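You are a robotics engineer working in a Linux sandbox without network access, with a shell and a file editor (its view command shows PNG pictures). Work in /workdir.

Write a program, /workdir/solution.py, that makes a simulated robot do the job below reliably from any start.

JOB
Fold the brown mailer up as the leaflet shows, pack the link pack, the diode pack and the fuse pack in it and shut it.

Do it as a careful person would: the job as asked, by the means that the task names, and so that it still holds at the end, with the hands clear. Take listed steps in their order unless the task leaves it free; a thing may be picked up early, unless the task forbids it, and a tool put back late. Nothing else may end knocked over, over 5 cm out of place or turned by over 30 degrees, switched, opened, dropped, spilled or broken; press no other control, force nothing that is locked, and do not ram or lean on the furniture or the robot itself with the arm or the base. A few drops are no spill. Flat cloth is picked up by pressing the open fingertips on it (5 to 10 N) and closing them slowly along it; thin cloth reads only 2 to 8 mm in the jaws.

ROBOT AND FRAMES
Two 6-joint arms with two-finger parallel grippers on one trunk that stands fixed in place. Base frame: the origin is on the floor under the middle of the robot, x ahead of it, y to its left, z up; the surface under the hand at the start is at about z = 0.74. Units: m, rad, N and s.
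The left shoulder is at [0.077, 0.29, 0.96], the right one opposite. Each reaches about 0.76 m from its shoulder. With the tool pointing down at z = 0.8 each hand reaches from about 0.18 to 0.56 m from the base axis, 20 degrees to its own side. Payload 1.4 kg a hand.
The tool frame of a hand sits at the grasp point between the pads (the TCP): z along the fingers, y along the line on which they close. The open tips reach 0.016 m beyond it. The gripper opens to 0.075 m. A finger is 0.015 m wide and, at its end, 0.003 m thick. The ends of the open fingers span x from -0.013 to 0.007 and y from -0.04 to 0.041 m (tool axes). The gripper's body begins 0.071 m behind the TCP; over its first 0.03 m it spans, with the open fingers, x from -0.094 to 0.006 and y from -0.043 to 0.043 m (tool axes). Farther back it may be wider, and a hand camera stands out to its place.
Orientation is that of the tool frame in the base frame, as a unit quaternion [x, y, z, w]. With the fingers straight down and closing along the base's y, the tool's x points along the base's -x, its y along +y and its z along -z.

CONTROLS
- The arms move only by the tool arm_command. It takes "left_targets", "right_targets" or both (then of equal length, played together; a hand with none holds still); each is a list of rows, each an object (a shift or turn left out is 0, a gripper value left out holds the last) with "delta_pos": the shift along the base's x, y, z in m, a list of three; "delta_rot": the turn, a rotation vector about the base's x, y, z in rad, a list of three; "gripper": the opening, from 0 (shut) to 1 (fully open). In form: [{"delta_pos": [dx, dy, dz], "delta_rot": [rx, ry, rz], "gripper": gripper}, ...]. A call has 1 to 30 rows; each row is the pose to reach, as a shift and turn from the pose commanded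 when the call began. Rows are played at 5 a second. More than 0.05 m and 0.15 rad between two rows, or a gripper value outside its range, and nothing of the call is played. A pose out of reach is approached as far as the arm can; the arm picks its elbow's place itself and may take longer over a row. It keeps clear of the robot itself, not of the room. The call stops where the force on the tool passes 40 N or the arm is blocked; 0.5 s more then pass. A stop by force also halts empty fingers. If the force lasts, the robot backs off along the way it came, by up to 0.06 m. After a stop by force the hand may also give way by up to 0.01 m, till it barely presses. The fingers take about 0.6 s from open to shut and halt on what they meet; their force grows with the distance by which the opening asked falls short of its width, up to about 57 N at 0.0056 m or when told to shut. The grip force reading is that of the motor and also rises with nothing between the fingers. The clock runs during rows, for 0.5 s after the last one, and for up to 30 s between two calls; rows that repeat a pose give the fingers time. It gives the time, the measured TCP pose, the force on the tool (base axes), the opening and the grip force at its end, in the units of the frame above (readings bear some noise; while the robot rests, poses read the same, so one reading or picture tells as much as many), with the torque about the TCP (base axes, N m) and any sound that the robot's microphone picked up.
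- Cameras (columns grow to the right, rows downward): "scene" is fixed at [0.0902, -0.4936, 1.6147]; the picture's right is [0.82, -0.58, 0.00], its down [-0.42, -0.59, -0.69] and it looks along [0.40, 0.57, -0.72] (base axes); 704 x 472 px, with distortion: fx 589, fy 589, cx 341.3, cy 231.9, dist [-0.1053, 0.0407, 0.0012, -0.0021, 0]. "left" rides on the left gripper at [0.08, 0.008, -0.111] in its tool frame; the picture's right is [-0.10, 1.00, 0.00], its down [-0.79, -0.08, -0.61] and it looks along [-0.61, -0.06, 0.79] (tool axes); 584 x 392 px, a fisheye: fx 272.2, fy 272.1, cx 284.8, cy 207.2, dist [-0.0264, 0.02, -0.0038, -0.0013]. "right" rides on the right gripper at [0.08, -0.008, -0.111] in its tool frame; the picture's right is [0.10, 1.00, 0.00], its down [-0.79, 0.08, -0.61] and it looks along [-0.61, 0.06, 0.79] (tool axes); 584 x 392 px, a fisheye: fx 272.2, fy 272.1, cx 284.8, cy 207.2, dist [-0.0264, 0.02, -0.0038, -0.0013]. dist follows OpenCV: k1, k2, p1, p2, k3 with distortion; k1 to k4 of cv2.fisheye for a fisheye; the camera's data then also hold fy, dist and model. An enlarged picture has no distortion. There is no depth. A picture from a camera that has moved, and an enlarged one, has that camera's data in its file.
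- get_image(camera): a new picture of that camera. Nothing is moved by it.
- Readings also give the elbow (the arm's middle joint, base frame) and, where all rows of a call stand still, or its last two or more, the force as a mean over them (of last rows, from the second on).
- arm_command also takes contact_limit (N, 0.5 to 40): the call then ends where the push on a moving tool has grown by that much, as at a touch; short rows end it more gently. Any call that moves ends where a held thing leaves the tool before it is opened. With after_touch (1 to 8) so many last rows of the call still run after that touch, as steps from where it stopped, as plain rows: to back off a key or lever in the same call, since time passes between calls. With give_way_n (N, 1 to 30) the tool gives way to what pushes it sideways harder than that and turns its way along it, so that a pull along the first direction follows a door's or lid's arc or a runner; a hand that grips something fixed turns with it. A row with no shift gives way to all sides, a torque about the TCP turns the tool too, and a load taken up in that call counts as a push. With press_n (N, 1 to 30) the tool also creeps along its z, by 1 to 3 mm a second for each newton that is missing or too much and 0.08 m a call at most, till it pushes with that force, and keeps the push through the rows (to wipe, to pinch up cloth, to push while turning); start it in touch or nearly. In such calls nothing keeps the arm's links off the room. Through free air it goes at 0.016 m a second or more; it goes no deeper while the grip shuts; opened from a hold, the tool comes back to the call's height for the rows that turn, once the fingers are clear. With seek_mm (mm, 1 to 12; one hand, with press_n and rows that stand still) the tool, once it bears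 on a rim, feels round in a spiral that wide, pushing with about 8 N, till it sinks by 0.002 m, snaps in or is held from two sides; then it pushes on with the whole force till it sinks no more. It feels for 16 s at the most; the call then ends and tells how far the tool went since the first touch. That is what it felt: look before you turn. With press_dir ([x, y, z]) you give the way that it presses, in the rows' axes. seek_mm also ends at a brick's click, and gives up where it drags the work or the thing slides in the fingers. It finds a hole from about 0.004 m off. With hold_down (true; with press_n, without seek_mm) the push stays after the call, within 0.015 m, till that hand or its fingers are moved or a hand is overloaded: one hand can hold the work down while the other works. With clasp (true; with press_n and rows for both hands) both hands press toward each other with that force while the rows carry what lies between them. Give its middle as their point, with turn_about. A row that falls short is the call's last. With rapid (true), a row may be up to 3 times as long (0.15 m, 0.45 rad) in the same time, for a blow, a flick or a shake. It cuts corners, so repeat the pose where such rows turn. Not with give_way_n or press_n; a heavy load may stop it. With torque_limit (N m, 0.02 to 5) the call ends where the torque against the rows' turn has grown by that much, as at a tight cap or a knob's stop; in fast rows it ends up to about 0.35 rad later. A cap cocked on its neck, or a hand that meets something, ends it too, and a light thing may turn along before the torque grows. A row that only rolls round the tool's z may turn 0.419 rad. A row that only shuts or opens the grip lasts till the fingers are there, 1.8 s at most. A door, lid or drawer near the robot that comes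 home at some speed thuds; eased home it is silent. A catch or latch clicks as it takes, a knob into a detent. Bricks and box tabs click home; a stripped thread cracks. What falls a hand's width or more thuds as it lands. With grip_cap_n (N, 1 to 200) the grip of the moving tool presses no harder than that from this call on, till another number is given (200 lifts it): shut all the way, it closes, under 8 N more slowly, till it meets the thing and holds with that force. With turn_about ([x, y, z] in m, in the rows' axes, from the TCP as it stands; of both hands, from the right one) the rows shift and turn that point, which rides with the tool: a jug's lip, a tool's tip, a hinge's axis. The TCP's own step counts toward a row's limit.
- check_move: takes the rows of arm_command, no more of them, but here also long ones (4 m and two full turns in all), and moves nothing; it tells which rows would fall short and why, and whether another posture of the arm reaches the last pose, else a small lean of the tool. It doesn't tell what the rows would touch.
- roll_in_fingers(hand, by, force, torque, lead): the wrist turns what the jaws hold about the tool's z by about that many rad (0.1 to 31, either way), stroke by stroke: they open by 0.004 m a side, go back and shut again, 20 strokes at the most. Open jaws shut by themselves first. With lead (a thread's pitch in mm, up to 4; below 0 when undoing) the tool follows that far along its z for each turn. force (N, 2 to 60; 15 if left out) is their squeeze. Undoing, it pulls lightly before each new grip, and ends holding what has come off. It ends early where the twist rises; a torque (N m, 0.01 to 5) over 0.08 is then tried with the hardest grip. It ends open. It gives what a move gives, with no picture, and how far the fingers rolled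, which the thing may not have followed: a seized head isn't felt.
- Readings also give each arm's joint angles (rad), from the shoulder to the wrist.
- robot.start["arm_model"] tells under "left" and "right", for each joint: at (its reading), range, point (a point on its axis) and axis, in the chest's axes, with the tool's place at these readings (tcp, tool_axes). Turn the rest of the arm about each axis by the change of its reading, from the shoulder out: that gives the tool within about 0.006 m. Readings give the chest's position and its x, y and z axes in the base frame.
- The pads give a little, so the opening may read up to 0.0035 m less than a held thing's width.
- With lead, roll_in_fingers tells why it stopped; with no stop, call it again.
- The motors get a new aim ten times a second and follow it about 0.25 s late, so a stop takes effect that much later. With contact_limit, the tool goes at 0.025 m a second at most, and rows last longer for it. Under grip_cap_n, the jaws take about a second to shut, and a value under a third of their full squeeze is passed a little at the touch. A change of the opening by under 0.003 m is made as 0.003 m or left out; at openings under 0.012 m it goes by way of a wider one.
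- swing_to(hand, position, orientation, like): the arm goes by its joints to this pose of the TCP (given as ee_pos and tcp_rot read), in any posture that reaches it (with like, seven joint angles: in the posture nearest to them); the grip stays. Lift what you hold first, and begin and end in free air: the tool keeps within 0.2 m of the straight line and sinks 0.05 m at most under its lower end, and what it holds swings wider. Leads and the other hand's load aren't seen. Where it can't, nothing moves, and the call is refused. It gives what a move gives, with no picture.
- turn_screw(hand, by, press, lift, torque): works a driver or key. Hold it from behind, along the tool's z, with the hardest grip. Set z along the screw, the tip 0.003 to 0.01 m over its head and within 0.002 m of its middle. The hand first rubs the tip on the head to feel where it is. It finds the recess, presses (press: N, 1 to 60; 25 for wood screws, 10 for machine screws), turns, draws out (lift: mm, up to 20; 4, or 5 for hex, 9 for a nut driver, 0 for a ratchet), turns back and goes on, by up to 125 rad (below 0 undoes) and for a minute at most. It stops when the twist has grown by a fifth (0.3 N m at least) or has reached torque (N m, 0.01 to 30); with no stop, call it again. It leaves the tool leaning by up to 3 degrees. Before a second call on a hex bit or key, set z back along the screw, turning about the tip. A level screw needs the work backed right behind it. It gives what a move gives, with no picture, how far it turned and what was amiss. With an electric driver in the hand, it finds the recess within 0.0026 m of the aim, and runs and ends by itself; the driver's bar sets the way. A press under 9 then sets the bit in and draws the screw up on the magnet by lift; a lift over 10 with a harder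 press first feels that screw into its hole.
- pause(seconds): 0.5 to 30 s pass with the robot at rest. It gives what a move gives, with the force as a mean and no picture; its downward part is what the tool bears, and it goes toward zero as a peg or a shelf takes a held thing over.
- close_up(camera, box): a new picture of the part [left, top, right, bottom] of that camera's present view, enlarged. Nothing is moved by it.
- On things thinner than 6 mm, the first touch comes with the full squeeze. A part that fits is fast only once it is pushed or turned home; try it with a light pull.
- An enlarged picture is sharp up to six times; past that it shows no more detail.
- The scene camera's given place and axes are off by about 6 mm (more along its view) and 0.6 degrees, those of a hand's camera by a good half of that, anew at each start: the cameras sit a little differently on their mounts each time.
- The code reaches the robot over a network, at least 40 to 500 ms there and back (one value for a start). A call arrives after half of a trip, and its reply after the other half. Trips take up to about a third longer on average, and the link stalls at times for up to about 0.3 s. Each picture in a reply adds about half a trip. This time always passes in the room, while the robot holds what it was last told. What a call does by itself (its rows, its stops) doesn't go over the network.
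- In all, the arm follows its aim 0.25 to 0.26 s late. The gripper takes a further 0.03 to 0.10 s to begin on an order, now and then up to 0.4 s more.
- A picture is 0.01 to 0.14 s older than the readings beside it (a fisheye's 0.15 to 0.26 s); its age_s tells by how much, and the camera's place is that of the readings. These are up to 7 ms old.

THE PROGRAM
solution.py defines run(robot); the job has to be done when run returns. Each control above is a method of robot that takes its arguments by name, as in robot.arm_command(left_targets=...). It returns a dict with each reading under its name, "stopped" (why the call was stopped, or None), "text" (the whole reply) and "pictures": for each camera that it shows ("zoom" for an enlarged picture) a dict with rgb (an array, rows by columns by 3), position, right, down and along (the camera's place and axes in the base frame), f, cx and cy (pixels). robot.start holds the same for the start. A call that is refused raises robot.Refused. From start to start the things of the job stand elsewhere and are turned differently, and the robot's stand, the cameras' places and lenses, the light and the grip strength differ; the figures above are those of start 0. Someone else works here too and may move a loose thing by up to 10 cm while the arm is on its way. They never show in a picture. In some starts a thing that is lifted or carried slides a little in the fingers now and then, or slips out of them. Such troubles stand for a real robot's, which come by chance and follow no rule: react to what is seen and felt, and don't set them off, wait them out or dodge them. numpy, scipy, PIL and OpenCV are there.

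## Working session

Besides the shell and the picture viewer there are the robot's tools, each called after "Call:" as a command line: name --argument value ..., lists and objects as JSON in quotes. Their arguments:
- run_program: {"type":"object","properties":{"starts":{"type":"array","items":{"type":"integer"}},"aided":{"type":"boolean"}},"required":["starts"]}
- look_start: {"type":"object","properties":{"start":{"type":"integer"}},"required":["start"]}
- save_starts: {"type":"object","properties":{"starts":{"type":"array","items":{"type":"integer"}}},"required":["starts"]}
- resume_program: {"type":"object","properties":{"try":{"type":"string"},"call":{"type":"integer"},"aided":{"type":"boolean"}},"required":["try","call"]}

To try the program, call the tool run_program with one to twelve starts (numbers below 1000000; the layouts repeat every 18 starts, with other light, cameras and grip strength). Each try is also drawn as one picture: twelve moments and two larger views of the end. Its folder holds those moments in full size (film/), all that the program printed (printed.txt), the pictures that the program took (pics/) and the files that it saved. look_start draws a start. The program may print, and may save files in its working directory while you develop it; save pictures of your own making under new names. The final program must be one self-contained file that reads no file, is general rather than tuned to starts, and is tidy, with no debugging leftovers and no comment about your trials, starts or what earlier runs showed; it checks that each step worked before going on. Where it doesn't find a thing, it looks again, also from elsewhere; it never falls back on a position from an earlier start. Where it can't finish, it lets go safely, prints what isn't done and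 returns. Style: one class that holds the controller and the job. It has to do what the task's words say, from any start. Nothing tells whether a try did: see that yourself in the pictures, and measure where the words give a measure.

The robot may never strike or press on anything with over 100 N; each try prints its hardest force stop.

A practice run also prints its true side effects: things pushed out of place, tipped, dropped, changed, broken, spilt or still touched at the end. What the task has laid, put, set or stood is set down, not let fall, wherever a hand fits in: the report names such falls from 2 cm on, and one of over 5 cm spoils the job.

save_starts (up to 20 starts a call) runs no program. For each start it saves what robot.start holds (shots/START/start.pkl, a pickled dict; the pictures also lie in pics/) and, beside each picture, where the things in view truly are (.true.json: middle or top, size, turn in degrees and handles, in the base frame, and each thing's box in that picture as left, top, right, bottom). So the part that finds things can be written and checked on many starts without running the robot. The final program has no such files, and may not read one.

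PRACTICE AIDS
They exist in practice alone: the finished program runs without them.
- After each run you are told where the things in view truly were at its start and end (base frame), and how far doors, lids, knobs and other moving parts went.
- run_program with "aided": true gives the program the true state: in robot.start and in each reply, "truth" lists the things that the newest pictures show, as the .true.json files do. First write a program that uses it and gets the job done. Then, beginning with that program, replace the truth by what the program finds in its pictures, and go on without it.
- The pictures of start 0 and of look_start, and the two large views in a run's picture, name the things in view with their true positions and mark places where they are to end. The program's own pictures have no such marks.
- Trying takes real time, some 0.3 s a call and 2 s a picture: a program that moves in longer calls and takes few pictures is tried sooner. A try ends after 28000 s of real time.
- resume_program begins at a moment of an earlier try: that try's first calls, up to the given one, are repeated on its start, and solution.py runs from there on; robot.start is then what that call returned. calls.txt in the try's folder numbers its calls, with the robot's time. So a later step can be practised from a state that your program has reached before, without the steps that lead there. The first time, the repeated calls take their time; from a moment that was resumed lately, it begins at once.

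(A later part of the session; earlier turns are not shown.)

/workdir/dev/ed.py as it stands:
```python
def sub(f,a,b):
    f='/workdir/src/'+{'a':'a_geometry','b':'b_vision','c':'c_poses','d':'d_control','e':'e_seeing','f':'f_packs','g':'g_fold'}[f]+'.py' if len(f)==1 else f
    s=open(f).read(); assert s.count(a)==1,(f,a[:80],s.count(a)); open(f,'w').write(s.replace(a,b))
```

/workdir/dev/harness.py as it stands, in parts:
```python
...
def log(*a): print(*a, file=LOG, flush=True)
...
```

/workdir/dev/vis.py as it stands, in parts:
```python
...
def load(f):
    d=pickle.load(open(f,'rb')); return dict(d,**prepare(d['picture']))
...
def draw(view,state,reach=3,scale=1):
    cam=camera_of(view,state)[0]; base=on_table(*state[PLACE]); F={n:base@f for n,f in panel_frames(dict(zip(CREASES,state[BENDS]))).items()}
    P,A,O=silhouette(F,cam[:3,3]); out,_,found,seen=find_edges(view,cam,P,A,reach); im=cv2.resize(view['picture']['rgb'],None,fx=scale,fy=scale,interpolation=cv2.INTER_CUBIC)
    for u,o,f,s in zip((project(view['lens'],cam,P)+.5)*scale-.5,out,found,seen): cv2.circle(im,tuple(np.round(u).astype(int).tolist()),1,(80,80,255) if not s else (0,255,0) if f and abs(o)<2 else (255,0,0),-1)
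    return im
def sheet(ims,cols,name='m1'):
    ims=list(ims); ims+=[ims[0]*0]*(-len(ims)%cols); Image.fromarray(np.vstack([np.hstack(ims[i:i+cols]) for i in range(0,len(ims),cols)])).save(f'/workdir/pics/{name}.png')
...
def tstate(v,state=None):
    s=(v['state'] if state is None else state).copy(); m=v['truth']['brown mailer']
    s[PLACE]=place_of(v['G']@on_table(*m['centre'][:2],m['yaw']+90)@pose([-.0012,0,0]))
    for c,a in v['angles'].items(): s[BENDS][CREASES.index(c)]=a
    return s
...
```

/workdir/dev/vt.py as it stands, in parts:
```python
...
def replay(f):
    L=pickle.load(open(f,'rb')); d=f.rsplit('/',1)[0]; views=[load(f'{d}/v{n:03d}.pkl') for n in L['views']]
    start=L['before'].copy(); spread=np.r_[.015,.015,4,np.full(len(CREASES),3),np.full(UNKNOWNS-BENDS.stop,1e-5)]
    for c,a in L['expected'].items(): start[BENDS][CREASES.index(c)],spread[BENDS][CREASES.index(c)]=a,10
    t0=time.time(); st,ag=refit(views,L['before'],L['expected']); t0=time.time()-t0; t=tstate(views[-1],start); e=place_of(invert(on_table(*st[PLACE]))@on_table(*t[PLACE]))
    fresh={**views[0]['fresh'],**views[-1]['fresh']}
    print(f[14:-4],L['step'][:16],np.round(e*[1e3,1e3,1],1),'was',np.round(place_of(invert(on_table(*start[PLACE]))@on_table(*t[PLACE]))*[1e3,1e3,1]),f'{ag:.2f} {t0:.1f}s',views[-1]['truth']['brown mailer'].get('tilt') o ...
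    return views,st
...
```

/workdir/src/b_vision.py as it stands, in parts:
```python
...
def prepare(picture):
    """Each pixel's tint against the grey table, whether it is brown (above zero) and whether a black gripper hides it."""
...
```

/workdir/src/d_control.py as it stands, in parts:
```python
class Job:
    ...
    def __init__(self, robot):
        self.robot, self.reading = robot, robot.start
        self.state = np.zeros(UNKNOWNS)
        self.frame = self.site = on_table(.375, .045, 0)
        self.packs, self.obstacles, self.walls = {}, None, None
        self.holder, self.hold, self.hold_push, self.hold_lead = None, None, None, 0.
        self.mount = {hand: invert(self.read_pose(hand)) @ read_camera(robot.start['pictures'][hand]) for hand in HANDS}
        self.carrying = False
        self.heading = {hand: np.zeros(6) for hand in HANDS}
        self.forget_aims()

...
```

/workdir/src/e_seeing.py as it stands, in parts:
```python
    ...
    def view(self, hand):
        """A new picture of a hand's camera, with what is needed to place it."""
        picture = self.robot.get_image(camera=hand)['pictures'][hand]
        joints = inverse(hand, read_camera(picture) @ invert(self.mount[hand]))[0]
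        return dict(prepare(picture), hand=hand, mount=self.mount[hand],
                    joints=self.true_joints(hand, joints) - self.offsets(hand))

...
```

```bash
cd /workdir; grep -A9 "== 20 take lid high" runs/075_start6/log.txt | tail -6 | cut -c1-260; grep -A14 "== 20 take lid high" runs/075_start6/log.txt | grep -i "misfit\|TEXT" | cut -c1-250; sed -n 349,356p runs/075_start6/calls.txt | cut -c1-200; echo; grep -h MISFIT runs/07[15]*/log.txt | awk '{gsub(/[\[\]]/,""); if ($3-$4>0.025) print}' | head -40
```

```text
  349 t822 grip L(58,82,132)e(-0,1,-1)g2.2f[4,2,0] box(4,-2)-0 back=90 lid=1 lfe=90 lbe=90 lo=90 lt=90 li=89 lw=1 rt=85 rw=6
  350 t823 take_hold L(63,84,130)e(2,3,-3)g2.2f[-3,-1,13] box(4,-2)-0 tilt1 back=90 lid=-1 lfe=90 lbe=90 lo=90 lt=90 li=89 rt=85 rw=6
== 21 tuck call 350 t 823
  MISFIT 351 [0.14  0.122]
  351 t828 fold_tuck R(91,125,221)e(-3,-0,-8)g0.0f[-9,0,-2] box(4,-2)-0 front=90 back=90 lid=-2 lfe=90 lbe=90 lo=90 lt=90 li=89 rw=6
  MISFIT 352 [0.157 0.094]
  MISFIT 347 [0.076 0.058]
  MISFIT 351 [0.14  0.122]
  MISFIT 352 [0.157 0.094]
  MISFIT 353 [0.126 0.132]
  MISFIT 354 [0.113 0.172]
  MISFIT 355 [0.105 0.155]
349 821.5 s arm_command
350 823.1 s arm_command
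351 827.7 s arm_command
352 829.7 s arm_command
353 831.0 s arm_command
354 833.6 s arm_command
355 836.0 s arm_command
356 837.9 s arm_command

  MISFIT 7 0.104 0.077
  MISFIT 113 0.073 0.037
  MISFIT 120 0.086 0.059
  MISFIT 105 0.142 0.094
  MISFIT 106 0.1   0.044
  MISFIT 113 0.098 0.057
  MISFIT 210 0.102 0.076
  MISFIT 279 1.104 0.185
  MISFIT 280 0.093 0.049
  MISFIT 286 0.123 0.093
  MISFIT 7 0.107 0.081
  MISFIT 92 0.095 0.052
  MISFIT 294 0.049 0.022
  MISFIT 295 0.055 0.022
  MISFIT 84 0.052 0.019
  MISFIT 55 0.093 0.052
  MISFIT 60 0.196 0.075
  MISFIT 69 0.133 0.037
  MISFIT 74 0.136 0.102
  MISFIT 75 0.08  0.051
  MISFIT 124 0.108 0.06 
  MISFIT 130 0.097 0.057
  MISFIT 284 0.32 0.22
  MISFIT 285 0.163 0.099
  MISFIT 296 0.118 0.089
  MISFIT 302 0.096 0.057
  MISFIT 310 0.096 0.069
  MISFIT 323 0.062 0.029
  MISFIT 332 0.068 0.025
  MISFIT 343 0.071 0.043
  MISFIT 384 0.071 0.04 
  MISFIT 397 0.08  0.046
  MISFIT 399 0.064 0.034
  MISFIT 405 0.084 0.053
  MISFIT 103 0.085 0.056
  MISFIT 266 0.063 0.037
  MISFIT 334 0.063 0.036
  MISFIT 119 0.082 0.056
  MISFIT 124 0.076 0.043
  MISFIT 7 0.103 0.077
```

```bash
cd /workdir; sed -n 1,255p src/b_vision.py
```

```text
def read_camera(picture):
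    """The camera's pose as the robot's readings give it."""
    axes = Rotation.from_matrix(np.c_[picture['right'], picture['down'], picture['along']])
    return pose(picture['position'], axes.as_matrix())


def project(lens, camera, points):
    """Pixels of base-frame points in a fisheye camera."""
    local = apply(invert(camera), points)
    radius = np.linalg.norm(local[..., :2], axis=-1, keepdims=True) + 1e-12
    angle = np.arctan2(radius, local[..., 2:])
    bent = np.minimum(angle, 1.5)
    bent = angle * (1 + sum(k * bent ** (2 * i + 2) for i, k in enumerate(lens['dist'])))
    return local[..., :2] / radius * bent * [lens['f'], lens['fy']] + [lens['cx'], lens['cy']]


def sample(image, pixels, outside=0.):
    return map_coordinates(image, [pixels[..., 1], pixels[..., 0]], order=1, cval=outside)


def outline_points(outline, spacing=.005):
    """Points along an outline, clear of its corners, with the edge's direction at each."""
    points, directions = [], []
    for a, b in zip(outline, np.roll(outline, -1, 0)):
        length = np.linalg.norm(b - a)
        count = int((length - .006) / spacing)
        for along in .003 + (np.arange(count) + .5) / max(count, 1) * (length - .006):
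            points.append([*(a + (b - a) * along / length), 0])
            directions.append([*((b - a) / length), 0])
    return np.array(points), np.array(directions)


def plain_edges(outline):
    """Outline points of a panel without those at the thumb notch and the locking tabs."""
    points, directions = outline_points(outline)
    keep = np.ones(len(points), bool)
    for x, y, radius in ((.1215, 0, .014), (.0295, .2375, .011)):
        keep &= np.linalg.norm(np.abs(points[:, :2]) - [x, y], axis=1) > radius
    return points[keep], directions[keep]


EDGES = {name: plain_edges(outline) for name, (*_, outline) in PANELS.items()}


def first_hit(frames, eye, points):
    """Distance from the eye, toward each point, to the nearest panel."""
    rays, nearest = unit(points - eye), np.full(len(points), np.inf)
    for name, (*_, outline) in PANELS.items():
        start, along = apply(invert(frames[name]), eye), rays @ frames[name][:3, :3]
        depth = (CARD / 2 - start[2]) / (along[:, 2] + 1e-12)
        hit = (depth > 0) & within(outline, start + along * depth[:, None])
        nearest[hit] = np.minimum(nearest, depth)[hit]
    return nearest


def silhouette(frames, eye):
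    """Points on the mailer's silhouette, the outward direction across the view and the panel of each."""
    points, across, owners = [], [], []
    for index, (name, (local, directions)) in enumerate(EDGES.items()):
        F = frames[name]
        here = apply(F, local + CARD / 2 * Z)
        outward = unit(np.cross(directions @ F[:3, :3].T, here - eye))
        facing = (outward * (np.cross(directions, Z) @ F[:3, :3].T)).sum(1)
        keep, outward = np.abs(facing) > .12, outward * np.sign(facing)[:, None]
        points.append((here + np.outer(np.sign(outward @ F[:3, 2]), CARD / 2 * F[:3, 2]))[keep])
        across.append(outward[keep])
        owners.append(np.full(keep.sum(), index))
    points, across, owners = np.vstack(points), np.vstack(across), np.concatenate(owners)
    free = np.isinf(first_hit(frames, eye, np.vstack([points + d * across for d in (.002, .006)]))).reshape(2, -1)
    return points[free.all(0)], across[free.all(0)], owners[free.all(0)]


def find_edges(view, camera, points, across, reach):
    """Looks across each silhouette point for the step from brown to grey.

    Returns how many pixels out it lies, pixels per metre, whether it was found and whether it could be seen.
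    """
    pixels = project(view['lens'], camera, points)
    stride = project(view['lens'], camera, points + .001 * across) - pixels
    offsets, rows = np.arange(-reach - 2, reach + 2.01, .5), np.arange(len(points))
    line = pixels[:, None] + offsets[:, None] * unit(stride)[:, None]
    brown, hidden = sample(view['brown'], line), sample(view['foreign'], line, 1.) > 0
    before, last, first, after = brown[:, :-7], brown[:, 3:-4], brown[:, 4:-3], brown[:, 7:]
    steps = (last > 0) & (first <= 0) & (before - after > .17) & ~hidden[:, :-7] & ~hidden[:, 7:]
    out = offsets[3:-4] + .5 * last / np.maximum(last - first, 1e-6)
    best, middle = np.where(steps, np.abs(out), np.inf).argmin(1), len(offsets) // 2
    return (np.where(steps, out, reach)[rows, best], 1000 * np.linalg.norm(stride, axis=1), steps.any(1),
            ~hidden[:, middle - 6:middle + 7].any(1))


def carried_by(crease):
    """For each panel, whether bending this crease moves it."""
    def follows(name):
        return name is not None and (name == crease or follows(PANELS[name][0]))

    return np.array([follows(name) for name in PANELS])


CARRIED = {crease: carried_by(crease) for crease in CREASES}

# Layout of the vector that the picture fit estimates: the mailer's place, its creases, and for each arm the errors
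# of its joint readings, of its camera's mount and of its stand.
PLACE, BENDS = slice(0, 3), slice(3, 3 + len(CREASES))
ARM = {LEFT: slice(BENDS.stop, BENDS.stop + 18), RIGHT: slice(BENDS.stop + 18, BENDS.stop + 36)}
UNKNOWNS = BENDS.stop + 36
ARM_SPREAD = np.r_[.012, .012, .012, .04, .04, .04, [.004] * 3, [.005] * 3, .012, .004, .002, .006, .01, .001]


def stand_of(hand, errors):
    """How the whole arm sits off its nominal place."""
    R = from_vector(errors[15:])
    return pose(errors[12:15] + SHOULDER[hand] - R @ SHOULDER[hand], R)


def camera_of(view, state, play=0.):
    """The camera's true pose, with the joints' points and axes."""
    errors = state[ARM[view['hand']]]
    T, points, axes = forward(view['hand'], view['joints'] + errors[:6] + play)
    stand, mount = stand_of(view['hand'], errors), view['mount'] @ pose(errors[6:9], from_vector(errors[9:12]))
    return stand @ T @ mount, apply(stand, points), axes @ stand[:3, :3].T


def edge_terms(view, state, play, reach):
    """One picture's edge errors in pixels and their derivatives by the state and by the joints' play."""
    camera, joints, axes = camera_of(view, state, play)
    base = on_table(*state[PLACE])
    frames = {name: base @ F for name, F in panel_frames(dict(zip(CREASES, state[BENDS]))).items()}
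    points, across, owners = silhouette(frames, camera[:3, 3])
    out, scale, found, seen = find_edges(view, camera, points, across, reach)

    def swing(axis, point):
        return np.cross(points - point, across) @ axis

    slopes = np.zeros((len(points), UNKNOWNS))
    slopes[:, PLACE] = np.c_[across[:, :2], DEG * swing(Z, base[:3, 3])]
    for column, name in enumerate(CREASES, BENDS.start):
        F, (_, point, axis, _) = frames[name], PANELS[name]
        slopes[:, column] = DEG * swing(F[:3, :3] @ axis, apply(F, point)) * CARRIED[name][owners]
    by_joint = -np.array([swing(axis, point) for axis, point in zip(axes, joints)]).T
    slopes[:, ARM[view['hand']]] = np.c_[by_joint, -across @ camera[:3, :3], -swing(camera[:3, :3], camera[:3, 3]),
                                         -across, -swing(np.eye(3), SHOULDER[view['hand']])]
    return out, scale[:, None] * slopes, scale[:, None] * by_joint, found, seen, owners


REACHES = (40, 32, 24, 16, 10, 6, 4, 3, 3)


def fit(views, start, spread, reaches):
    """Fits the state to the pictures, with ever shorter edge searches; spread says how far off start may be.

    Returns the state, its uncertainty, and for each picture and panel how many edge points agree and are in sight.
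    """
    count = len(views)
    start, weight = np.r_[start, np.zeros(6 * count)], np.r_[spread, np.full(6 * count, .0015)] ** -2.
    state = start.copy()
    for reach in reaches:
        terms = [edge_terms(view, state, state[UNKNOWNS + 6 * i:][:6], reach) for i, view in enumerate(views)]
        errors, found = (np.concatenate([term[i] for term in terms]) for i in (0, 3))
        slopes = np.vstack([np.c_[term[1], np.kron(np.eye(count)[i], term[2])] for i, term in enumerate(terms)])
        step = np.zeros(len(state))
        for _ in range(4):
            trust = found / (1 + ((errors - slopes @ step) / (reach / 4)) ** 2) / max(1.5, reach / 2) ** 2
            normal = slopes.T @ (trust[:, None] * slopes) + np.diag(weight)
            step = np.linalg.solve(normal, slopes.T @ (trust * errors) - weight * (state - start))
        state += step
    agree = np.array([np.bincount(owners, hit & seen & (np.abs(out) < 2), len(PANELS))
                      for out, _, _, hit, seen, owners in terms])
    in_sight = np.array([np.bincount(owners, seen, len(PANELS)) for *_, seen, owners in terms])
    return state[:UNKNOWNS], np.sqrt(np.diag(np.linalg.inv(normal)))[:UNKNOWNS], agree, in_sight


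def refit(views, before, expected):
    """The state after a step that was to bend some creases to the expected angles, and the share of edges that agree.

    The fit starts from several outcomes of the step and, while the edges disagree, from ever more distant places.
    """
    spread = np.r_[.015, .015, 4, [8 if crease in ('back', 'lid') else 3 for crease in CREASES],
                   np.full(UNKNOWNS - BENDS.stop, 1e-5)]
    changed = [BENDS.start + CREASES.index(crease) for crease in expected]
    spread[changed], random, best = 10, np.random.default_rng(0), (-np.inf,)
    for attempt in range(60):
        start = (before if attempt < 4 or attempt % 2 else best[2]).copy()
        share = (1, .7, .35, 0)[attempt] if attempt < 4 else random.choice([1, 1, .5, 0], len(changed))
        start[changed] = before[changed] + share * (list(expected.values()) - before[changed])
        if attempt >= 4:
            start[PLACE] += random.normal(size=3) * [.001, .001, .2] * (attempt if attempt % 2 else 12)
            start[BENDS] += random.normal(size=len(CREASES)) * 1.5 * spread[BENDS] * (attempt % 4 == 0)
        state, _, agree, in_sight = fit(views, start, spread, REACHES)
        score = 1.3 * agree.sum() - in_sight.sum() - 6 * (attempt > 0)
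        best = max(best, (score, agree.sum() / max(in_sight.sum(), 60), state), key=lambda result: result[0])
        if best[1] > .9 and (attempt >= 3 or not expected):
            break
    return best[2], best[1]


CELL = .004
GRID = np.stack(np.meshgrid(np.arange(.05, .85, CELL), np.arange(-.55, .65, CELL), indexing='ij'), -1)
BLANK = [outline for *_, outline in PANELS.values()]


def rectangle(x0, x1, y0, y1):
    return np.array([[x0, y0], [x1, y0], [x1, y1], [x0, y1]])


def footprint(size, margin=0.):
    x, y = np.array(size[:2]) / 2 + margin
    return rectangle(-x, x, -y, y)


def placed(outlines, x, y, yaw):
    return [outline @ turn(Z, yaw)[:2, :2].T + [x, y] for outline in outlines]


def drawn(outlines, grid=GRID):
    """The cells of a grid that convex outlines cover."""
    image = np.zeros(grid.shape[:2], np.uint8)
    for outline in outlines:
        cells = (outline - grid[0, 0]) / (grid[1, 1] - grid[0, 0])
        cv2.fillConvexPoly(image, np.round(cells[:, ::-1] * 16).astype(np.int32), 1, shift=4)
    return image.astype(np.float32)


def square_grid(half, cell):
    steps = np.arange(-round(half / cell), round(half / cell) + 1) * cell
    return np.stack(np.meshgrid(steps, steps, indexing='ij'), -1)


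def stamp(outlines, cell=CELL):
    return drawn(outlines, square_grid(np.abs(np.vstack(outlines)).max() + cell, cell))


def grown(mask, distance, cell=CELL):
    size = 2 * round(distance / cell) + 1
    return cv2.dilate(mask.astype(np.float32), cv2.getStructuringElement(cv2.MORPH_ELLIPSE, (size, size)))


def covered(image, shape):
    """For each cell, the sum of the image under a shape laid there."""
    return cv2.filter2D(image.astype(np.float32), -1, shape, borderType=cv2.BORDER_CONSTANT)


def peak(image):
    return np.unravel_index(image.argmax(), image.shape)


def on_grid(image, points):
    """The values of an image over the table at these points."""
    cells = (np.asarray(points)[..., :2] - GRID[0, 0]) / CELL
    return map_coordinates(image, [cells[..., 0], cells[..., 1]], order=0, mode='nearest')


def from_above(view, state, image, grid=GRID, height=0., outside=0.):
    """A picture's values on a level grid over the table."""
    points = np.dstack([grid, np.full(grid.shape[:2], TABLE + height)])
    return sample(image, project(view['lens'], camera_of(view, state)[0], points), outside)
```

```bash
cd /workdir; cat dev/vt.py; cat dev/vis.py; grep -h "LOC" runs/075*/log.txt | grep -c .; grep "LOC" runs/075*/log.txt | grep "BAD\|!\|ERR" | grep -v start6/log.txt:..LOC.v[67][0189] | sed 's/runs.075_start//; s/.log.txt: *LOC//; s/\[.*\] [0-9.]*s//' | awk '{o=$1" "$2" "$3; for(i=4;i<=NF;i++) if ($i ~ /!|BAD|off|ERR/) o=o" "$i; print o}'
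```

```text
# vt.py RUNGLOB... : replays every locate offline
exec(open('/workdir/dev/vis.py').read())
ABBR={c:(''.join(w[0] for w in c.split()) if ' ' in c else c) for c in CREASES}
def replay(f):
    L=pickle.load(open(f,'rb')); d=f.rsplit('/',1)[0]; views=[load(f'{d}/v{n:03d}.pkl') for n in L['views']]
    start=L['before'].copy(); spread=np.r_[.015,.015,4,np.full(len(CREASES),3),np.full(UNKNOWNS-BENDS.stop,1e-5)]
    for c,a in L['expected'].items(): start[BENDS][CREASES.index(c)],spread[BENDS][CREASES.index(c)]=a,10
    t0=time.time(); st,ag=refit(views,L['before'],L['expected']); t0=time.time()-t0; t=tstate(views[-1],start); e=place_of(invert(on_table(*st[PLACE]))@on_table(*t[PLACE]))
    fresh={**views[0]['fresh'],**views[-1]['fresh']}
    print(f[14:-4],L['step'][:16],np.round(e*[1e3,1e3,1],1),'was',np.round(place_of(invert(on_table(*start[PLACE]))@on_table(*t[PLACE]))*[1e3,1e3,1]),f'{ag:.2f} {t0:.1f}s',views[-1]['truth']['brown mailer'].get('tilt') or '',' '.join(f'{ABBR[c]}={a:.0f}/{st[BENDS][CREASES.index(c)]:.0f}' for c,a in fresh.items() if abs(a-st[BENDS][CREASES.index(c)])>3))
    return views,st
if __name__=='__main__':
    for g in sys.argv[1:]:
        for f in sorted(glob.glob(f'/workdir/runs/{g}*/loc*.pkl')): replay(f)
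import sys,glob,pickle,time
exec(open('/workdir/src/a_geometry.py').read()); exec(open('/workdir/src/b_vision.py').read())
from PIL import Image
np.set_printoptions(precision=4,suppress=True,linewidth=200)
def load(f):
    d=pickle.load(open(f,'rb')); return dict(d,**prepare(d['picture']))
def truth(views,name='brown mailer'):
    for v in views[::-1]:
        for t in v['truth'] or []:
            if t['name']==name: return t
def tplace(views): t=truth(views); return np.array([*t['centre'][:2],t['yaw']+90])
def draw(view,state,reach=3,scale=1):
    cam=camera_of(view,state)[0]; base=on_table(*state[PLACE]); F={n:base@f for n,f in panel_frames(dict(zip(CREASES,state[BENDS]))).items()}
    P,A,O=silhouette(F,cam[:3,3]); out,_,found,seen=find_edges(view,cam,P,A,reach); im=cv2.resize(view['picture']['rgb'],None,fx=scale,fy=scale,interpolation=cv2.INTER_CUBIC)
    for u,o,f,s in zip((project(view['lens'],cam,P)+.5)*scale-.5,out,found,seen): cv2.circle(im,tuple(np.round(u).astype(int).tolist()),1,(80,80,255) if not s else (0,255,0) if f and abs(o)<2 else (255,0,0),-1)
    return im
def sheet(ims,cols,name='m1'):
    ims=list(ims); ims+=[ims[0]*0]*(-len(ims)%cols); Image.fromarray(np.vstack([np.hstack(ims[i:i+cols]) for i in range(0,len(ims),cols)])).save(f'/workdir/pics/{name}.png')
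SPREAD=np.r_[.03,.03,6,np.full(len(CREASES),.5),ARM_SPREAD,ARM_SPREAD]
def tstate(v,state=None):
    s=(v['state'] if state is None else state).copy(); m=v['truth']['brown mailer']
    s[PLACE]=place_of(v['G']@on_table(*m['centre'][:2],m['yaw']+90)@pose([-.0012,0,0]))
    for c,a in v['angles'].items(): s[BENDS][CREASES.index(c)]=a
    return s
def V(run,n): return load(glob.glob(f'/workdir/runs/{run}*/v{n:03d}.pkl')[0])
171
1 v33 0.98 off(-2,4)0.5 BAD
1 v36 0.11 ERR off(-12,9)0.0 BAD back=18/0! lid=8/-0! rw=21/0!
1 v44 0.98 off(2,2)-1.1 rt=85/58!
1 v45 0.97 off(1,0)-0.0 ri=95/79!
1 v49 0.98 off(2,-2)0.4 lid=-2/5! rt=84/78!
1 v58 0.97 off(2,-3)0.3 BAD
1 v60 0.97 off(-2,5)-0.1 BAD rfe=90/83! rbe=90/82!
1 v62 0.99 off(3,-2)-0.1 lbe=90/83!
1 v69 0.99 off(4,1)-0.9 lid=-2/6!
1 v70 0.98 off(2,2)-1.0 lw=-0/9!
1 v71 0.92 off(0,2)-0.5 lw=22/-0!
1 v72 0.97 off(0,4)-0.5 lw=4/22!
11 v30 0.13 ERR off(-2,4)1.7 BAD back=22/1! rw=23/0!
11 v34 0.96 off(1,-1)-0.0 lid=-2/6!
11 v36 0.92 off(2,0)-0.3 rt=90/75!
11 v41 0.97 off(1,-4)0.2 BAD
11 v42 0.96 off(3,2)-0.3 rbe=90/83!
11 v46 0.99 off(3,2)-0.3 rfe=90/82!
11 v54 0.98 off(4,2)-0.4 BAD
11 v58 0.93 off(3,2)-0.0 lid=-2/6! tuck=78/67! lw=0/7!
11 v59 0.97 off(2,2)0.3 rw=94/68!
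11 v60 0.91 off(4,-3)-0.2 BAD ri=91/85!
11 v61 0.94 off(3,-2)0.5 lt=89/95! lw=86/6!
11 v62 0.91 off(2,2)0.4 lfe=90/79! rbe=90/82!
13 v35 0.00 ERR off(-14,11)2.4 BAD back=18/0! lid=8/-0! rw=23/0!
13 v41 0.97 off(2,1)-1.1 rt=88/58!
13 v42 0.95 off(1,-0)-0.5 ri=91/78!
13 v47 0.98 off(0,-0)-0.4 li=29/22!
16 v28 0.12 ERR off(-3,8)2.5 BAD back=20/0! rw=24/0!
16 v34 0.98 off(1,-0)-0.8 lid=-0/7!
16 v39 0.97 off(-0,-4)-0.5 lid=-2/6!
16 v44 0.95 off(0,-5)-0.5 BAD
16 v46 0.94 off(1,2)-0.5 rfe=90/83! rbe=90/83!
16 v48 0.97 off(1,-5)-0.5 BAD
16 v54 0.97 off(2,-4)-0.6 BAD
16 v55 0.99 off(2,0)0.0 lid=-2/6!
16 v56 0.99 off(1,0)-0.1 lw=-0/8! rw=6/13!
16 v57 0.93 off(0,2)0.2 rw=91/48!
16 v58 0.92 off(2,-3)-0.4 front=89/98! rfe=90/97! rt=84/78!
16 v59 0.96 off(2,-3)-0.1 lw=79/-3!
16 v60 0.92 off(0,1)-0.4 lfe=90/79!
16 v61 0.99 off(-0,-2)-0.1 rbe=90/83!
6 v40 0.02 ERR off(-6,3)1.2 BAD back=23/0! rw=23/0!
6 v42 0.98 off(1,-0)-0.1 rw=7/1!
6 v54 0.95 off(0,-2)0.2 lid=-3/4!
6 v59 0.95 off(1,2)0.1 rfe=90/82! rbe=90/82!
6 v65 0.98 off(1,2)-0.0 lbe=90/83!
7 v34 0.00 ERR off(0,7)4.0 BAD back=23/1! rw=25/-0!
```

```bash
cd /workdir; cat > /tmp/a.py <<'E'
exec(open('/workdir/dev/vis.py').read())
ims=[]
for r,n in (('075_start1/',36),('075_start7',34),('075_start16',57),('075_start16',59)):
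    v=load(f'/workdir/runs/{r.rstrip("/")}/v{n:03d}.pkl'); ims.append(draw(v,tstate(v)))
sheet(ims,2)
E
python3 /tmp/a.py; python3 dev/lg.py 075_start7 7 8 | cut -c1-200
```

```text
== 7 raise the back call 114 t 263
115 raise_back R(174,170,95)e(-2,-4,1)g60f[-9,0,2] L(-58,66,90)e(-2,6,-6)g45f[-5,1,-1] box(2,-0)-0
116 raise_back L(-58,66,40)e(-2,6,-6)g45f[1,0,2]
117 grip L(-55,64,40)e(1,4,-6)g2.5f[2,2,2] box(2,1)2 front=90
118 raise_back L(-43,69,142)e(4,9,-4)g2.5f[-5,0,-3] R(169,161,38)e(-7,-8,-1)g60f[-5,2,2] box(5,3)2 tilt19 front=83
119 raise_back R(168,104,37)e(-8,-10,3)g60f[-7,2,3] box(2,4)2 tilt19
120 raise_back L(-60,68,41)e(-3,8,-5)g2.5f[0,3,4] R(161,104,56)e(-0,-5,-6)g60f[0,0,-2] box(-3,6)3 tilt9 front=101 back=2 lid=2 rw=3
121 grip R(158,102,58)e(-4,-7,-5)g2.0f[2,0,0] box(-1,5)4 tilt7 front=98 back=7 lid=10 rw=24
122 raise_back L(-7,4,82)e(1,4,-6)g0.0f[-3,4,0] box(-2,6)4 tilt7 front=85
123 pin L(-12,9,1)e(-4,9,-2)g0.0f[-2,1,25] box(0,7)4 back=23 lid=2
LOC v34 [ 0.374  0.102 -2.858] 4.1s 0.00 ERR the mailer was not recognised off(0,7)4.0 BAD back=23/1! lid=2/-1 rw=25/-0!
125 raise_back R(72,120,107)e(4,3,-2)g2.0f[8,4,-2] box(0,0)0 back=75 lid=5 rw=10
126 raise_back R(65,120,106)e(5,3,-2)g2.0f[8,1,6] back=78
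127 unpin L(-5,10,89)e(6,6,0)g0.0f[-1,0,-3] box(-9,5)0 back=75 lid=7
128 raise_back L(-36,207,121)e(4,7,1)g0.0f[5,1,0] box(-10,5)0
129 steady R(52,116,106)e(-0,-1,-3)g2.0f[6,1,8] box(-10,6)0 rw=6
LOC v35 [0.361 0.116 0.568] 0.3s 0.99 off(3,-1)0.6 back=80/81 lid=7/5 rw=6/2
132 steady R(47,117,107)e(-1,-1,-2)g2.0f[6,1,9] box(-17,-2)7 rw=12
== 8 take lid left call 132 t 311
133 take_lid L(68,142,180)e(-0,4,-6)g54f[-6,-3,-1] back=87 lid=1
134 take_lid L(72,88,103)e(3,5,-3)g54f[6,3,-2] box(-21,-5)9 lw=2 rw=15
135 grip L(72,88,102)e(4,5,-4)g0.0f[4,3,-1]
136 withdraw L(75,128,183)e(2,6,-1)g25f[0,-1,-3] box(-22,-5)9
138 withdraw R(40,148,179)e(-3,-7,4)g25f[0,-2,-3] box(-68,27)-10 rw=12
END take lid left 140 336.8  box(-68,27)-10 lfe=-7 li=21 lw=1 ri=20 rw=12
```

View /workdir/pics/m1.png

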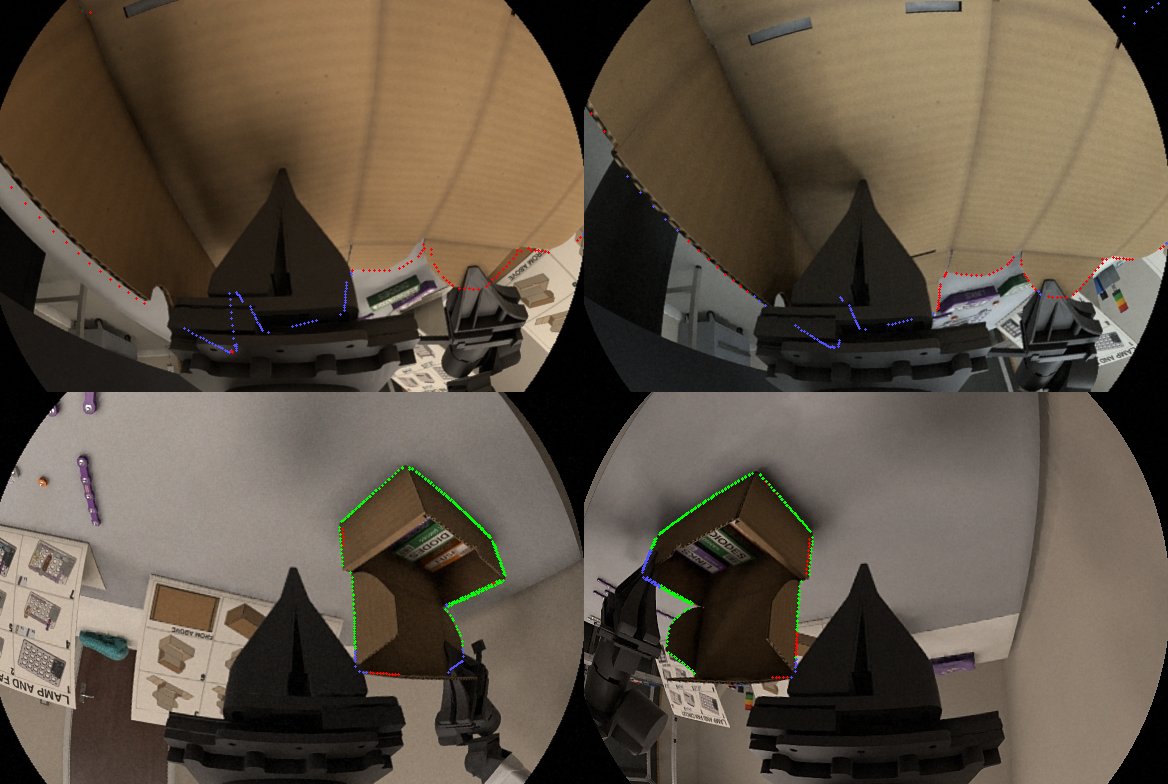

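```bash
cd /workdir; grep -n "def prepare" src/*.py; sed -n 255,300p src/b_vision.py; grep "LOC" runs/07[01]*/log.txt runs/06[0-9]*/log.txt | grep "back=[12][0-9]/" | sed 's/runs.//; s/.log.txt: *LOC//; s/\[.*\] [0-9.]*s//' | cut -c1-110 | tail -14
```

```text
src/b_vision.py:354:def prepare(picture):
    return sample(image, project(view['lens'], camera_of(view, state)[0], points), outside)


def find_blank(views, state):
    """Rough place of the flat blank: where its outline covers most brown and least else."""
    votes = sum(from_above(view, state, (1 - view['hidden']) * np.sign(view['brown']))
                for view in views)
    scores = {yaw: covered(votes, stamp(placed(BLANK, 0, 0, yaw))) for yaw in range(-180, 180, 4)}
    yaw = max(scores, key=lambda yaw: scores[yaw].max())
    return (*GRID[peak(scores[yaw])], yaw)


def shadow(eye, pack, height=0.):
    """The outline that a pack covers, seen from the eye, on a level plane."""
    *place, size = pack
    outline, above = placed([footprint(size)], *place)[0], eye[2] - TABLE
    faces = [eye[:2] + (outline - eye[:2]) * (above - height) / (above - z) for z in (0, size[2])]
    return cv2.convexHull(np.vstack(faces).astype(np.float32))[:, 0]


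def find_obstacles(views, state, packs):
    """The cells, the blank and the packs aside, whose colour is not that of the table round the blank."""
    blank = grown(drawn(placed(BLANK, *state[PLACE])), .012)
    around, tints, behind = grown(blank, .04) > blank, [], []
    for view in views:
        behind.append(grown(drawn([shadow(camera_of(view, state)[0][:3, 3], pack) for pack in packs]), .008) > 0)
        unseen = behind[-1] | (from_above(view, state, view['hidden'], outside=1.) > 0)
        tint = np.ma.array([from_above(view, state, channel) for channel in view['tint']], mask=[unseen] * 2)
        tints.append(tint - np.ma.median(tint[:, around], 1)[:, None, None])
    warm, green = np.ma.median(np.ma.array(tints), 0)
    unlike = np.ma.hypot(warm, 1.5 * green).filled(~np.any(behind, 0))
    return (cv2.medianBlur(unlike.astype(np.float32), 3) > .065) & (blank == 0)


# Each pack's size, and two lines that bound its tint (red over blue, green over both, one).
PACKS = {'link pack': ((.085, .040, .017), [(0, -1, -.09), (-.3, 0, .11)]),
         'diode pack': ((.085, .045, .017), [(0, 1, -.1), (-.3, 0, .1)]),
         'fuse pack': ((.082, .032, .017), [(.17, -1, -.085), (.3, 0, -.11)])}


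def pack_colour(view, name):
    """How surely each pixel has a pack's colour."""
    margins = [warm * view['tint'][0] + green * view['tint'][1] + one for warm, green, one in PACKS[name][1]]
    return np.clip(.5 + np.minimum(*margins) / .04, 0, 1)


071_start0 v31  0.07 ERR the mailer was not recognised off(-4,5)1.2 BAD back=22/0! lid=4/-1 rw=23/0!
071_start10 v38  0.54 ERR the mailer was not recognised off(-12,14)2.3 BAD back=18/0! lid=8/-0! rw=23/0!
071_start12 v30  0.00 ERR the mailer was not recognised off(-22,4)-0.2 BAD back=15/0! lid=8/-0! rw=21/0!
071_start3 v26  0.09 ERR the mailer was not recognised off(-11,5)1.9 BAD back=21/0! lid=6/-0! rw=22/0!
071_start5 v32  0.14 ERR the mailer was not recognised off(-6,2)1.3 BAD back=25/-0! lid=2/-0 rw=24/0!
065_start12 v28  0.29 ERR the mailer was not recognised off(-4,5)0.4 BAD back=22/1! lid=4/-1 rw=23/0!
065_start14 v26  0.03 ERR the mailer was not recognised off(-10,4)1.1 BAD back=21/0! lid=5/-0 rw=23/0!
065_start3 v26  0.11 ERR the mailer was not recognised off(-3,2)0.5 back=23/0! lid=4/-0 rw=23/0!
065_start5 v34  0.10 ERR the mailer was not recognised off(-7,1)1.0 BAD back=20/-0! lid=5/-0 rw=23/-0!
```

```bash
cd /workdir; sed -n 350,368p src/b_vision.py; cat > /tmp/a.py <<'E'
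exec(open('/workdir/dev/vis.py').read())
ims=[]
for r,n in (('075_start1/',36),('075_start7',34)):
    v=load(f'/workdir/runs/{r.rstrip("/")}/v{n:03d}.pkl'); b=np.clip(128+400*v['brown'],0,255).astype(np.uint8); ims.append(np.dstack([b,b,np.where(v['foreign']>0,255,b).astype(np.uint8)]))
sheet(ims,2)
E
python3 /tmp/a.py
```

```text
    score, *found = max(matches)
    return found if score > .5 else None


def prepare(picture):
    """Each pixel's tint against the grey table, whether it is brown (above zero) and whether a black gripper hides it."""
    colours = cv2.GaussianBlur(picture['rgb'].astype(np.float32), (0, 0), .7)
    red, green, blue = np.log(colours + 8).transpose(2, 0, 1)
    light, tint = colours.mean(2), np.array([red - blue, green - (red + blue) / 2])
    dark = light < .42 * np.percentile(light, 75)
    tint -= np.median(tint[:, ~dark & (tint[0] <= np.median(tint[0, ~dark]))], 1)[:, None, None]
    black = (light < .27 * np.percentile(light, 75)) & (cv2.blur(tint[0], (3, 3)) < .3) & (np.abs(tint[1]) < .15)
    black = cv2.morphologyEx(black.astype(np.uint8), cv2.MORPH_OPEN, np.ones((4, 4)))
    orange = (cv2.blur(tint[0], (3, 3)) > .85).astype(np.uint8)
    hidden, foreign = (cv2.dilate(mask, np.ones((7, 7))).astype(np.float32) for mask in (black, black | orange))
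    return dict(light=light, tint=tint, brown=tint[0] - .2, hidden=hidden, foreign=foreign,
                lens={key: picture[key] for key in ('f', 'fy', 'cx', 'cy', 'dist')})
```

View /workdir/pics/m1.png

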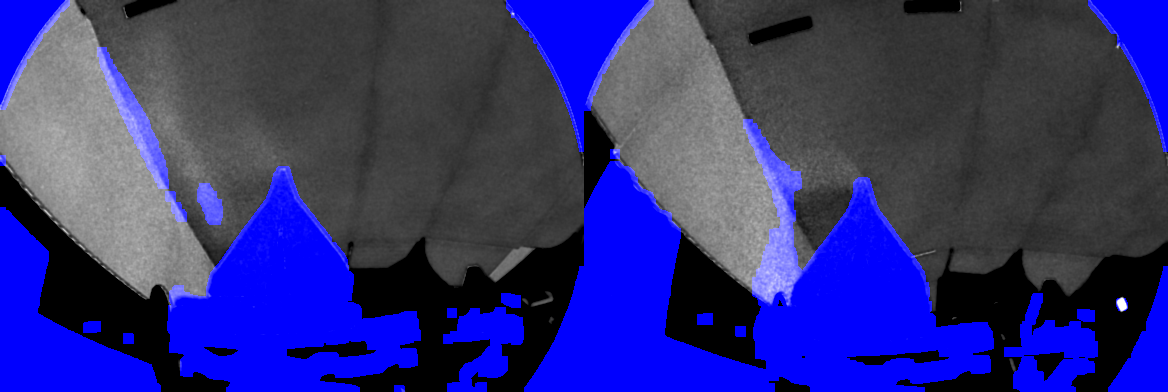

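```bash
cd /workdir; cat > /tmp/a.py <<'E'
exec(open('/workdir/dev/vis.py').read())
def ref(picture):
    colours = cv2.GaussianBlur(picture['rgb'].astype(np.float32), (0, 0), .7)
    red, green, blue = np.log(colours + 8).transpose(2, 0, 1)
    light, tint = colours.mean(2), np.array([red - blue, green - (red + blue) / 2])
    dark = light < .42 * np.percentile(light, 75)
    return np.median(tint[:, ~dark & (tint[0] <= np.median(tint[0, ~dark]))], 1)
for r in ('075_start1','075_start7','075_start16'):
  for h in HANDS:
    out=[]
    for f in sorted(glob.glob(f'/workdir/runs/{r}/v*.pkl')):
        d=pickle.load(open(f,'rb'))
        if d['hand']==h: out.append(ref(d['picture'])[0])
    print(r,h,' '.join(f'{100*x:.0f}' for x in out))
E
python3 /tmp/a.py
```

```text
075_start1 left 15 14 14 14 13 15 14 15 15 15 15 16 14 16 15 15 14 55 14 14 14 14 14 14 14 14 14 13 14
075_start1 right 13 12 12 14 16 21 13 12 12 12 12 12 12 12 12 12 12 12 12 12 12 12 12 12 12 12 12 11 12 12 12 12 12 13 12 12 13 12 12 12 12 12 12
075_start7 left -3 5 5 -5 1 3 -5 -5 -5 -5 -5 -5 -5 36 -5
075_start7 right 2 2 2 2 3 2 2 2 1 3 2 2 2 2 2 2 2 2 2 2
075_start16 left 16 15 13 11 14 19 12 13 13 14 12 12 12 53 12 12 12 12 12 11 12 12 12 12 11 12 12 11
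075_start16 right 11 11 11 11 13 13 11 11 11 11 11 11 11 11 11 11 11 11 11 11 10 10 10 12 11 11 12 11 11 11 11 11 11 11
```

```bash
cd /workdir; cat > /tmp/e.py <<'E'
exec(open('/workdir/dev/ed.py').read())
sub('b','''def prepare(picture):
    """Each pixel's tint against the grey table, whether it is brown (above zero) and whether a black gripper hides it."""
''','''def prepare(picture, greys):
    """Each pixel's tint against the grey table, whether it is brown (above zero) and whether a black gripper hides it.

    greys gathers the table's tint in all of that camera's pictures, since the mailer may fill a single one.
    """
''')
sub('b','''    tint -= np.median(tint[:, ~dark & (tint[0] <= np.median(tint[0, ~dark]))], 1)[:, None, None]
''','''    greys.append(np.median(tint[:, ~dark & (tint[0] <= np.median(tint[0, ~dark]))], 1))
    tint -= np.percentile(greys, 30, axis=0)[:, None, None]
''')
sub('e','prepare(picture), hand=hand','prepare(picture, self.greys[hand]), hand=hand')
sub('d','''        self.carrying = False
        self.heading''','''        self.greys = {hand: [] for hand in HANDS}
        self.carrying = False
        self.heading''')
sub('/workdir/dev/vis.py','''    d=pickle.load(open(f,'rb')); return dict(d,**prepare(d['picture']))''','''    d=pickle.load(open(f,'rb')); r=f.rsplit('/',1)[0]
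    if r not in GREYS:
        GREYS[r]={h:[] for h in HANDS}
        for g in sorted(glob.glob(r+'/v*.pkl'))[:14]: e=pickle.load(open(g,'rb')); prepare(e['picture'],GREYS[r][e['hand']])
    return dict(d,**prepare(d['picture'],list(GREYS[r][d['hand']])))
GREYS={}''')
E
python3 /tmp/e.py; grep -n "prepare(" dev/*.py src/*.py | grep -v vis.py | cut -c1-120; cat > /tmp/a.py <<'E'
exec(open('/workdir/dev/vt.py').read().split("if __name__")[0])
ims=[]
for f in sorted(glob.glob('/workdir/runs/07[15]*/loc*.pkl')):
    L=pickle.load(open(f,'rb'))
    if L['expected'].get('back')==22:
        views,st=replay(f); ims.append(draw(views[0],st))
sheet(ims[:4],2)
E
python3 /tmp/a.py
```

```text
src/b_vision.py:354:def prepare(picture, greys):
src/e_seeing.py:7:        return dict(prepare(picture, self.greys[hand]), hand=hand, mount=self.mount[hand],
071_start0/loc031 raise the back [ 1.6 -2.   0.8] was [-4.  5.  1.] 0.74 4.2s  
071_start10/loc038 raise the back [ 0.8 -1.1  1.1] was [-12.  14.   2.] 0.60 3.8s  
071_start12/loc030 raise the back [ 2.1 -0.6  0.6] was [-22.   4.  -0.] 0.69 4.2s  rw=21/25
071_start3/loc026 raise the back [ 2.8 -1.9  1.5] was [-11.   5.   2.] 0.71 4.3s  back=21/17
071_start5/loc032 raise the back [ 1.2 -3.7  0.3] was [-6.  2.  1.] 0.80 4.2s  
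075_start1/loc036 raise the back [ 12.5 -15.9   1. ] was [-12.   9.   0.] 0.72 4.2s  front=86/98 lid=8/15 tuck=0/-4 lbe=0/-6 lo=1/-4 rfe=-12/-17 ro=0/-8 rw=21/7
075_start11/loc030 raise the back [ 3.  -3.4  0.8] was [-2.  4.  2.] 0.85 3.9s  
075_start13/loc035 raise the back [-0.4 -3.3  1.6] was [-14.  11.   2.] 0.77 4.1s  
075_start16/loc028 raise the back [ 1.3 -2.5  1.1] was [-3.  8.  2.] 0.75 4.0s  
075_start6/loc040 raise the back [-0.1 -0.6  0.1] was [-6.  3.  1.] 0.85 4.1s  
075_start7/loc034 raise the back [ 2.4 -1.5 -0.3] was [0. 7. 4.] 0.89 4.1s  
```

```bash
cd /workdir; for f in runs/07[15]*/log.txt; do echo -n "$(basename $(dirname $f)): "; grep -A3 "fold_back_ear" $f | grep LOC | grep -o "[lr]be=[0-9]*/[0-9]*" | tr '\n' ' '; echo -n " | front: "; grep -A3 "fold_front_ear" $f | grep -B1 LOC | grep -o " [lr]fe=[0-9/]*" | tr -d '\n'; echo; done; python3 dev/lg.py 075_start13 14 15 0 26| cut -c1-170
```

```text
071_start0:  | front:  lfe=
071_start10:  | front:  lfe= rfe=90
071_start12: rbe=90/85  | front:  lfe= rfe=90
071_start3:  | front:  lfe=
071_start5:  | front:  lfe=
075_start1: rbe=90/86  | front:  lfe= rfe=90
075_start11: rbe=90/85  | front:  lfe= rfe=90
075_start13: rbe=90/86  | front:  lfe= rfe=90
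075_start16:  | front:  lfe= rfe=90
075_start6: rbe=90/86  | front:  lfe= rfe=90
075_start7:  | front: 
== 14 left ears call 209 t 398
210 fold_back_ear L(76,177,57)e(-3,4,-7)g0.0f[-8,-3,1]
211 fold_back_ear L(86,130,8)e(-3,2,-5)g0.0f[0,1,3]
213 fold_back_ear L(31,75,13)e(1,2,-4)g0.0f[0,2,4] box(-2,-4)0 lbe=137
214 fold_back_ear L(25,176,74)e(1,6,-3)g0.0f[1,-1,-4] lbe=77 li=24
LOC v44 [0.394 0.054 0.466] 0.4s 0.96 off(1,1)0.0 lid=-2/1 lw=1/-4 rbe=90/86 ro=90/95
217 steady R(54,85,100)e(-5,2,-7)g2.2f[5,-3,13] box(1,-0)0
218 fold_front_ear L(-63,133,93)e(-3,2,-8)g54f[-3,3,0] box(0,-0)0
219 fold_front_ear L(-63,134,33)e(-3,3,-7)g54f[1,1,3]
220 fold_front_ear L(-46,129,35)e(5,0,-6)g2.0f[-5,1,0] box(-4,-0)1 lfe=31
221 grip L(-45,129,35)e(-2,3,-7)g2.0f[-6,2,0]
223 fold_front_ear L(-45,69,36)e(-2,-4,-6)g2.2f[7,-6,-5] box(-4,-0)0 front=85 lfe=149
224 fold_front_ear L(-27,104,85)e(1,3,-3)g19f[-1,0,-3] lfe=86
LOC v45 [0.388 0.054 1.036] 0.1s 0.97 off(2,-0)-0.5 lid=-2/1 lw=1/-4 rbe=90/85 ro=90/94
227 steady R(53,86,99)e(-6,3,-8)g2.2f[7,-2,12] box(1,-0)-1
== 15 left side call 227 t 442
228 steady R(53,85,100)e(-6,2,-7)g2.2f[6,-2,12]
229 push_flap L(3,243,49)e(0,4,-6)g0.0f[-5,-3,1]
230 push_flap L(-4,246,0)e(-7,3,-5)g0.0f[-1,-1,4]
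231 push_flap L(9,140,98)e(-5,-3,-1)g20f[6,1,-1] li=29
232 push_flap L(10,102,70)e(-11,-1,-12)g75f[0,0,4]
233 steady R(54,86,100)e(-5,3,-7)g2.2f[4,-1,13]
234 push_flap L(9,91,50)e(-12,6,-18)g48f[2,2,3]
235 push_flap L(6,89,40)e(-15,4,-19)g41f[-4,3,3] lbe=81
236 lock_side L(13,88,30)e(-8,-2,-10)g29f[-3,2,2] lbe=89
237 lock_side L(17,91,25)e(-4,-5,-6)g17f[-3,3,3] lfe=88 lbe=92
```

```bash
cd /workdir; python3 dev/lg.py 075_start13 15 15 11 70 | cut -c1-150 | grep -v "steady\|withdraw"
```

```text
238 lock_side L(19,100,19)e(-2,0,-7)g2.7f[-3,1,2] box(-0,-0)0 lbe=89
LOC v46 [0.388 0.055 1.632] 0.3s 0.98 off(-0,-1)-0.1 lid=-1/3 li=29/24 lw=1/-4 rfe=90/86 rbe=90/85 ro=90/94 rw=1/-3
245 push_flap L(3,242,52)e(0,5,-7)g0.0f[-5,-2,1]
246 push_flap L(-5,242,4)e(-7,1,-5)g0.0f[0,-2,2]
247 push_flap L(11,140,99)e(-4,-3,-0)g20f[4,2,0] box(-1,-1)-0
248 push_flap L(12,102,69)e(-9,-1,-13)g75f[0,2,3]
250 push_flap L(9,91,52)e(-12,5,-16)g48f[0,1,4]
251 push_flap L(8,89,42)e(-13,3,-17)g41f[-3,3,4] lbe=82
252 lock_side L(13,89,31)e(-8,-2,-10)g30f[-4,3,2] lbe=87
253 lock_side L(19,92,26)e(-2,-3,-6)g18f[-3,3,2]
254 lock_side L(19,99,20)e(-2,-1,-6)g2.9f[-3,2,3] lfe=88 lbe=89
LOC v47 [0.386 0.054 1.878] 0.4s 0.98 off(0,-0)-0.4 lid=-2/3 li=29/22! lw=1/-4 rfe=90/86 rbe=90/85 ro=90/94 rw=1/-3
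261 push_flap L(-0,245,58)e(-3,4,-8)g0.0f[-5,-3,0]
262 push_flap L(-3,245,9)e(-6,3,-6)g0.0f[0,-1,3]
263 push_flap L(9,139,99)e(-6,-4,-0)g20f[4,1,-2]
264 push_flap L(11,101,68)e(-10,-2,-13)g75f[0,1,3] box(-1,-1)-0
266 push_flap L(9,91,51)e(-12,5,-17)g52f[2,0,4]
267 push_flap L(10,88,43)e(-11,3,-16)g41f[-3,3,3] lbe=84
268 lock_side L(13,88,30)e(-8,-3,-10)g29f[-5,3,3] box(-2,-1)-0 lbe=89
269 lock_side L(18,91,25)e(-3,-5,-6)g17f[-2,3,3] lbe=91
270 lock_side L(18,100,19)e(-3,-0,-7)g2.2f[-3,1,2] box(-2,-1)1 lfe=88 lbe=89
LOC v48 [0.385 0.054 2.62 ] 0.3s 0.97 off(-0,-1)-0.1 lid=-2/4 li=30/30 lw=1/-5 rfe=90/85 rbe=90/85 ro=90/94 rw=1/-4
277 push_flap L(1,240,53)e(-2,5,-8)g0.0f[-5,-1,1]
278 push_flap L(-4,243,5)e(-6,3,-6)g0.0f[0,0,2]
279 push_flap L(10,140,99)e(-5,-3,0)g20f[5,1,-2] box(-1,-1)-0 li=31
280 push_flap L(9,103,68)e(-12,0,-14)g75f[0,1,3]
282 push_flap L(9,91,51)e(-12,6,-18)g48f[1,1,4]
283 push_flap L(7,89,42)e(-14,4,-16)g41f[-3,2,3] lbe=80
284 lock_side L(13,88,30)e(-8,-2,-11)g29f[-4,3,3] lbe=88
285 lock_side L(17,92,25)e(-4,-4,-7)g17f[-3,3,2] lbe=90
286 lock_side L(17,99,19)e(-4,-1,-7)g2.7f[-1,2,3] lfe=88
LOC v49 [0.383 0.053 2.776] 0.3s 0.98 off(1,-0)-0.3 lid=-2/4 li=31/25 lw=1/-5 rfe=90/85 rbe=90/85 ro=90/93 rw=1/-4
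END left side 296 563.8  box(-11,11)2 lfe=86 lbe=77 lt=-1 li=30 lw=1 rfe=90 ro=90 rt=87 ri=92 rw=6
```

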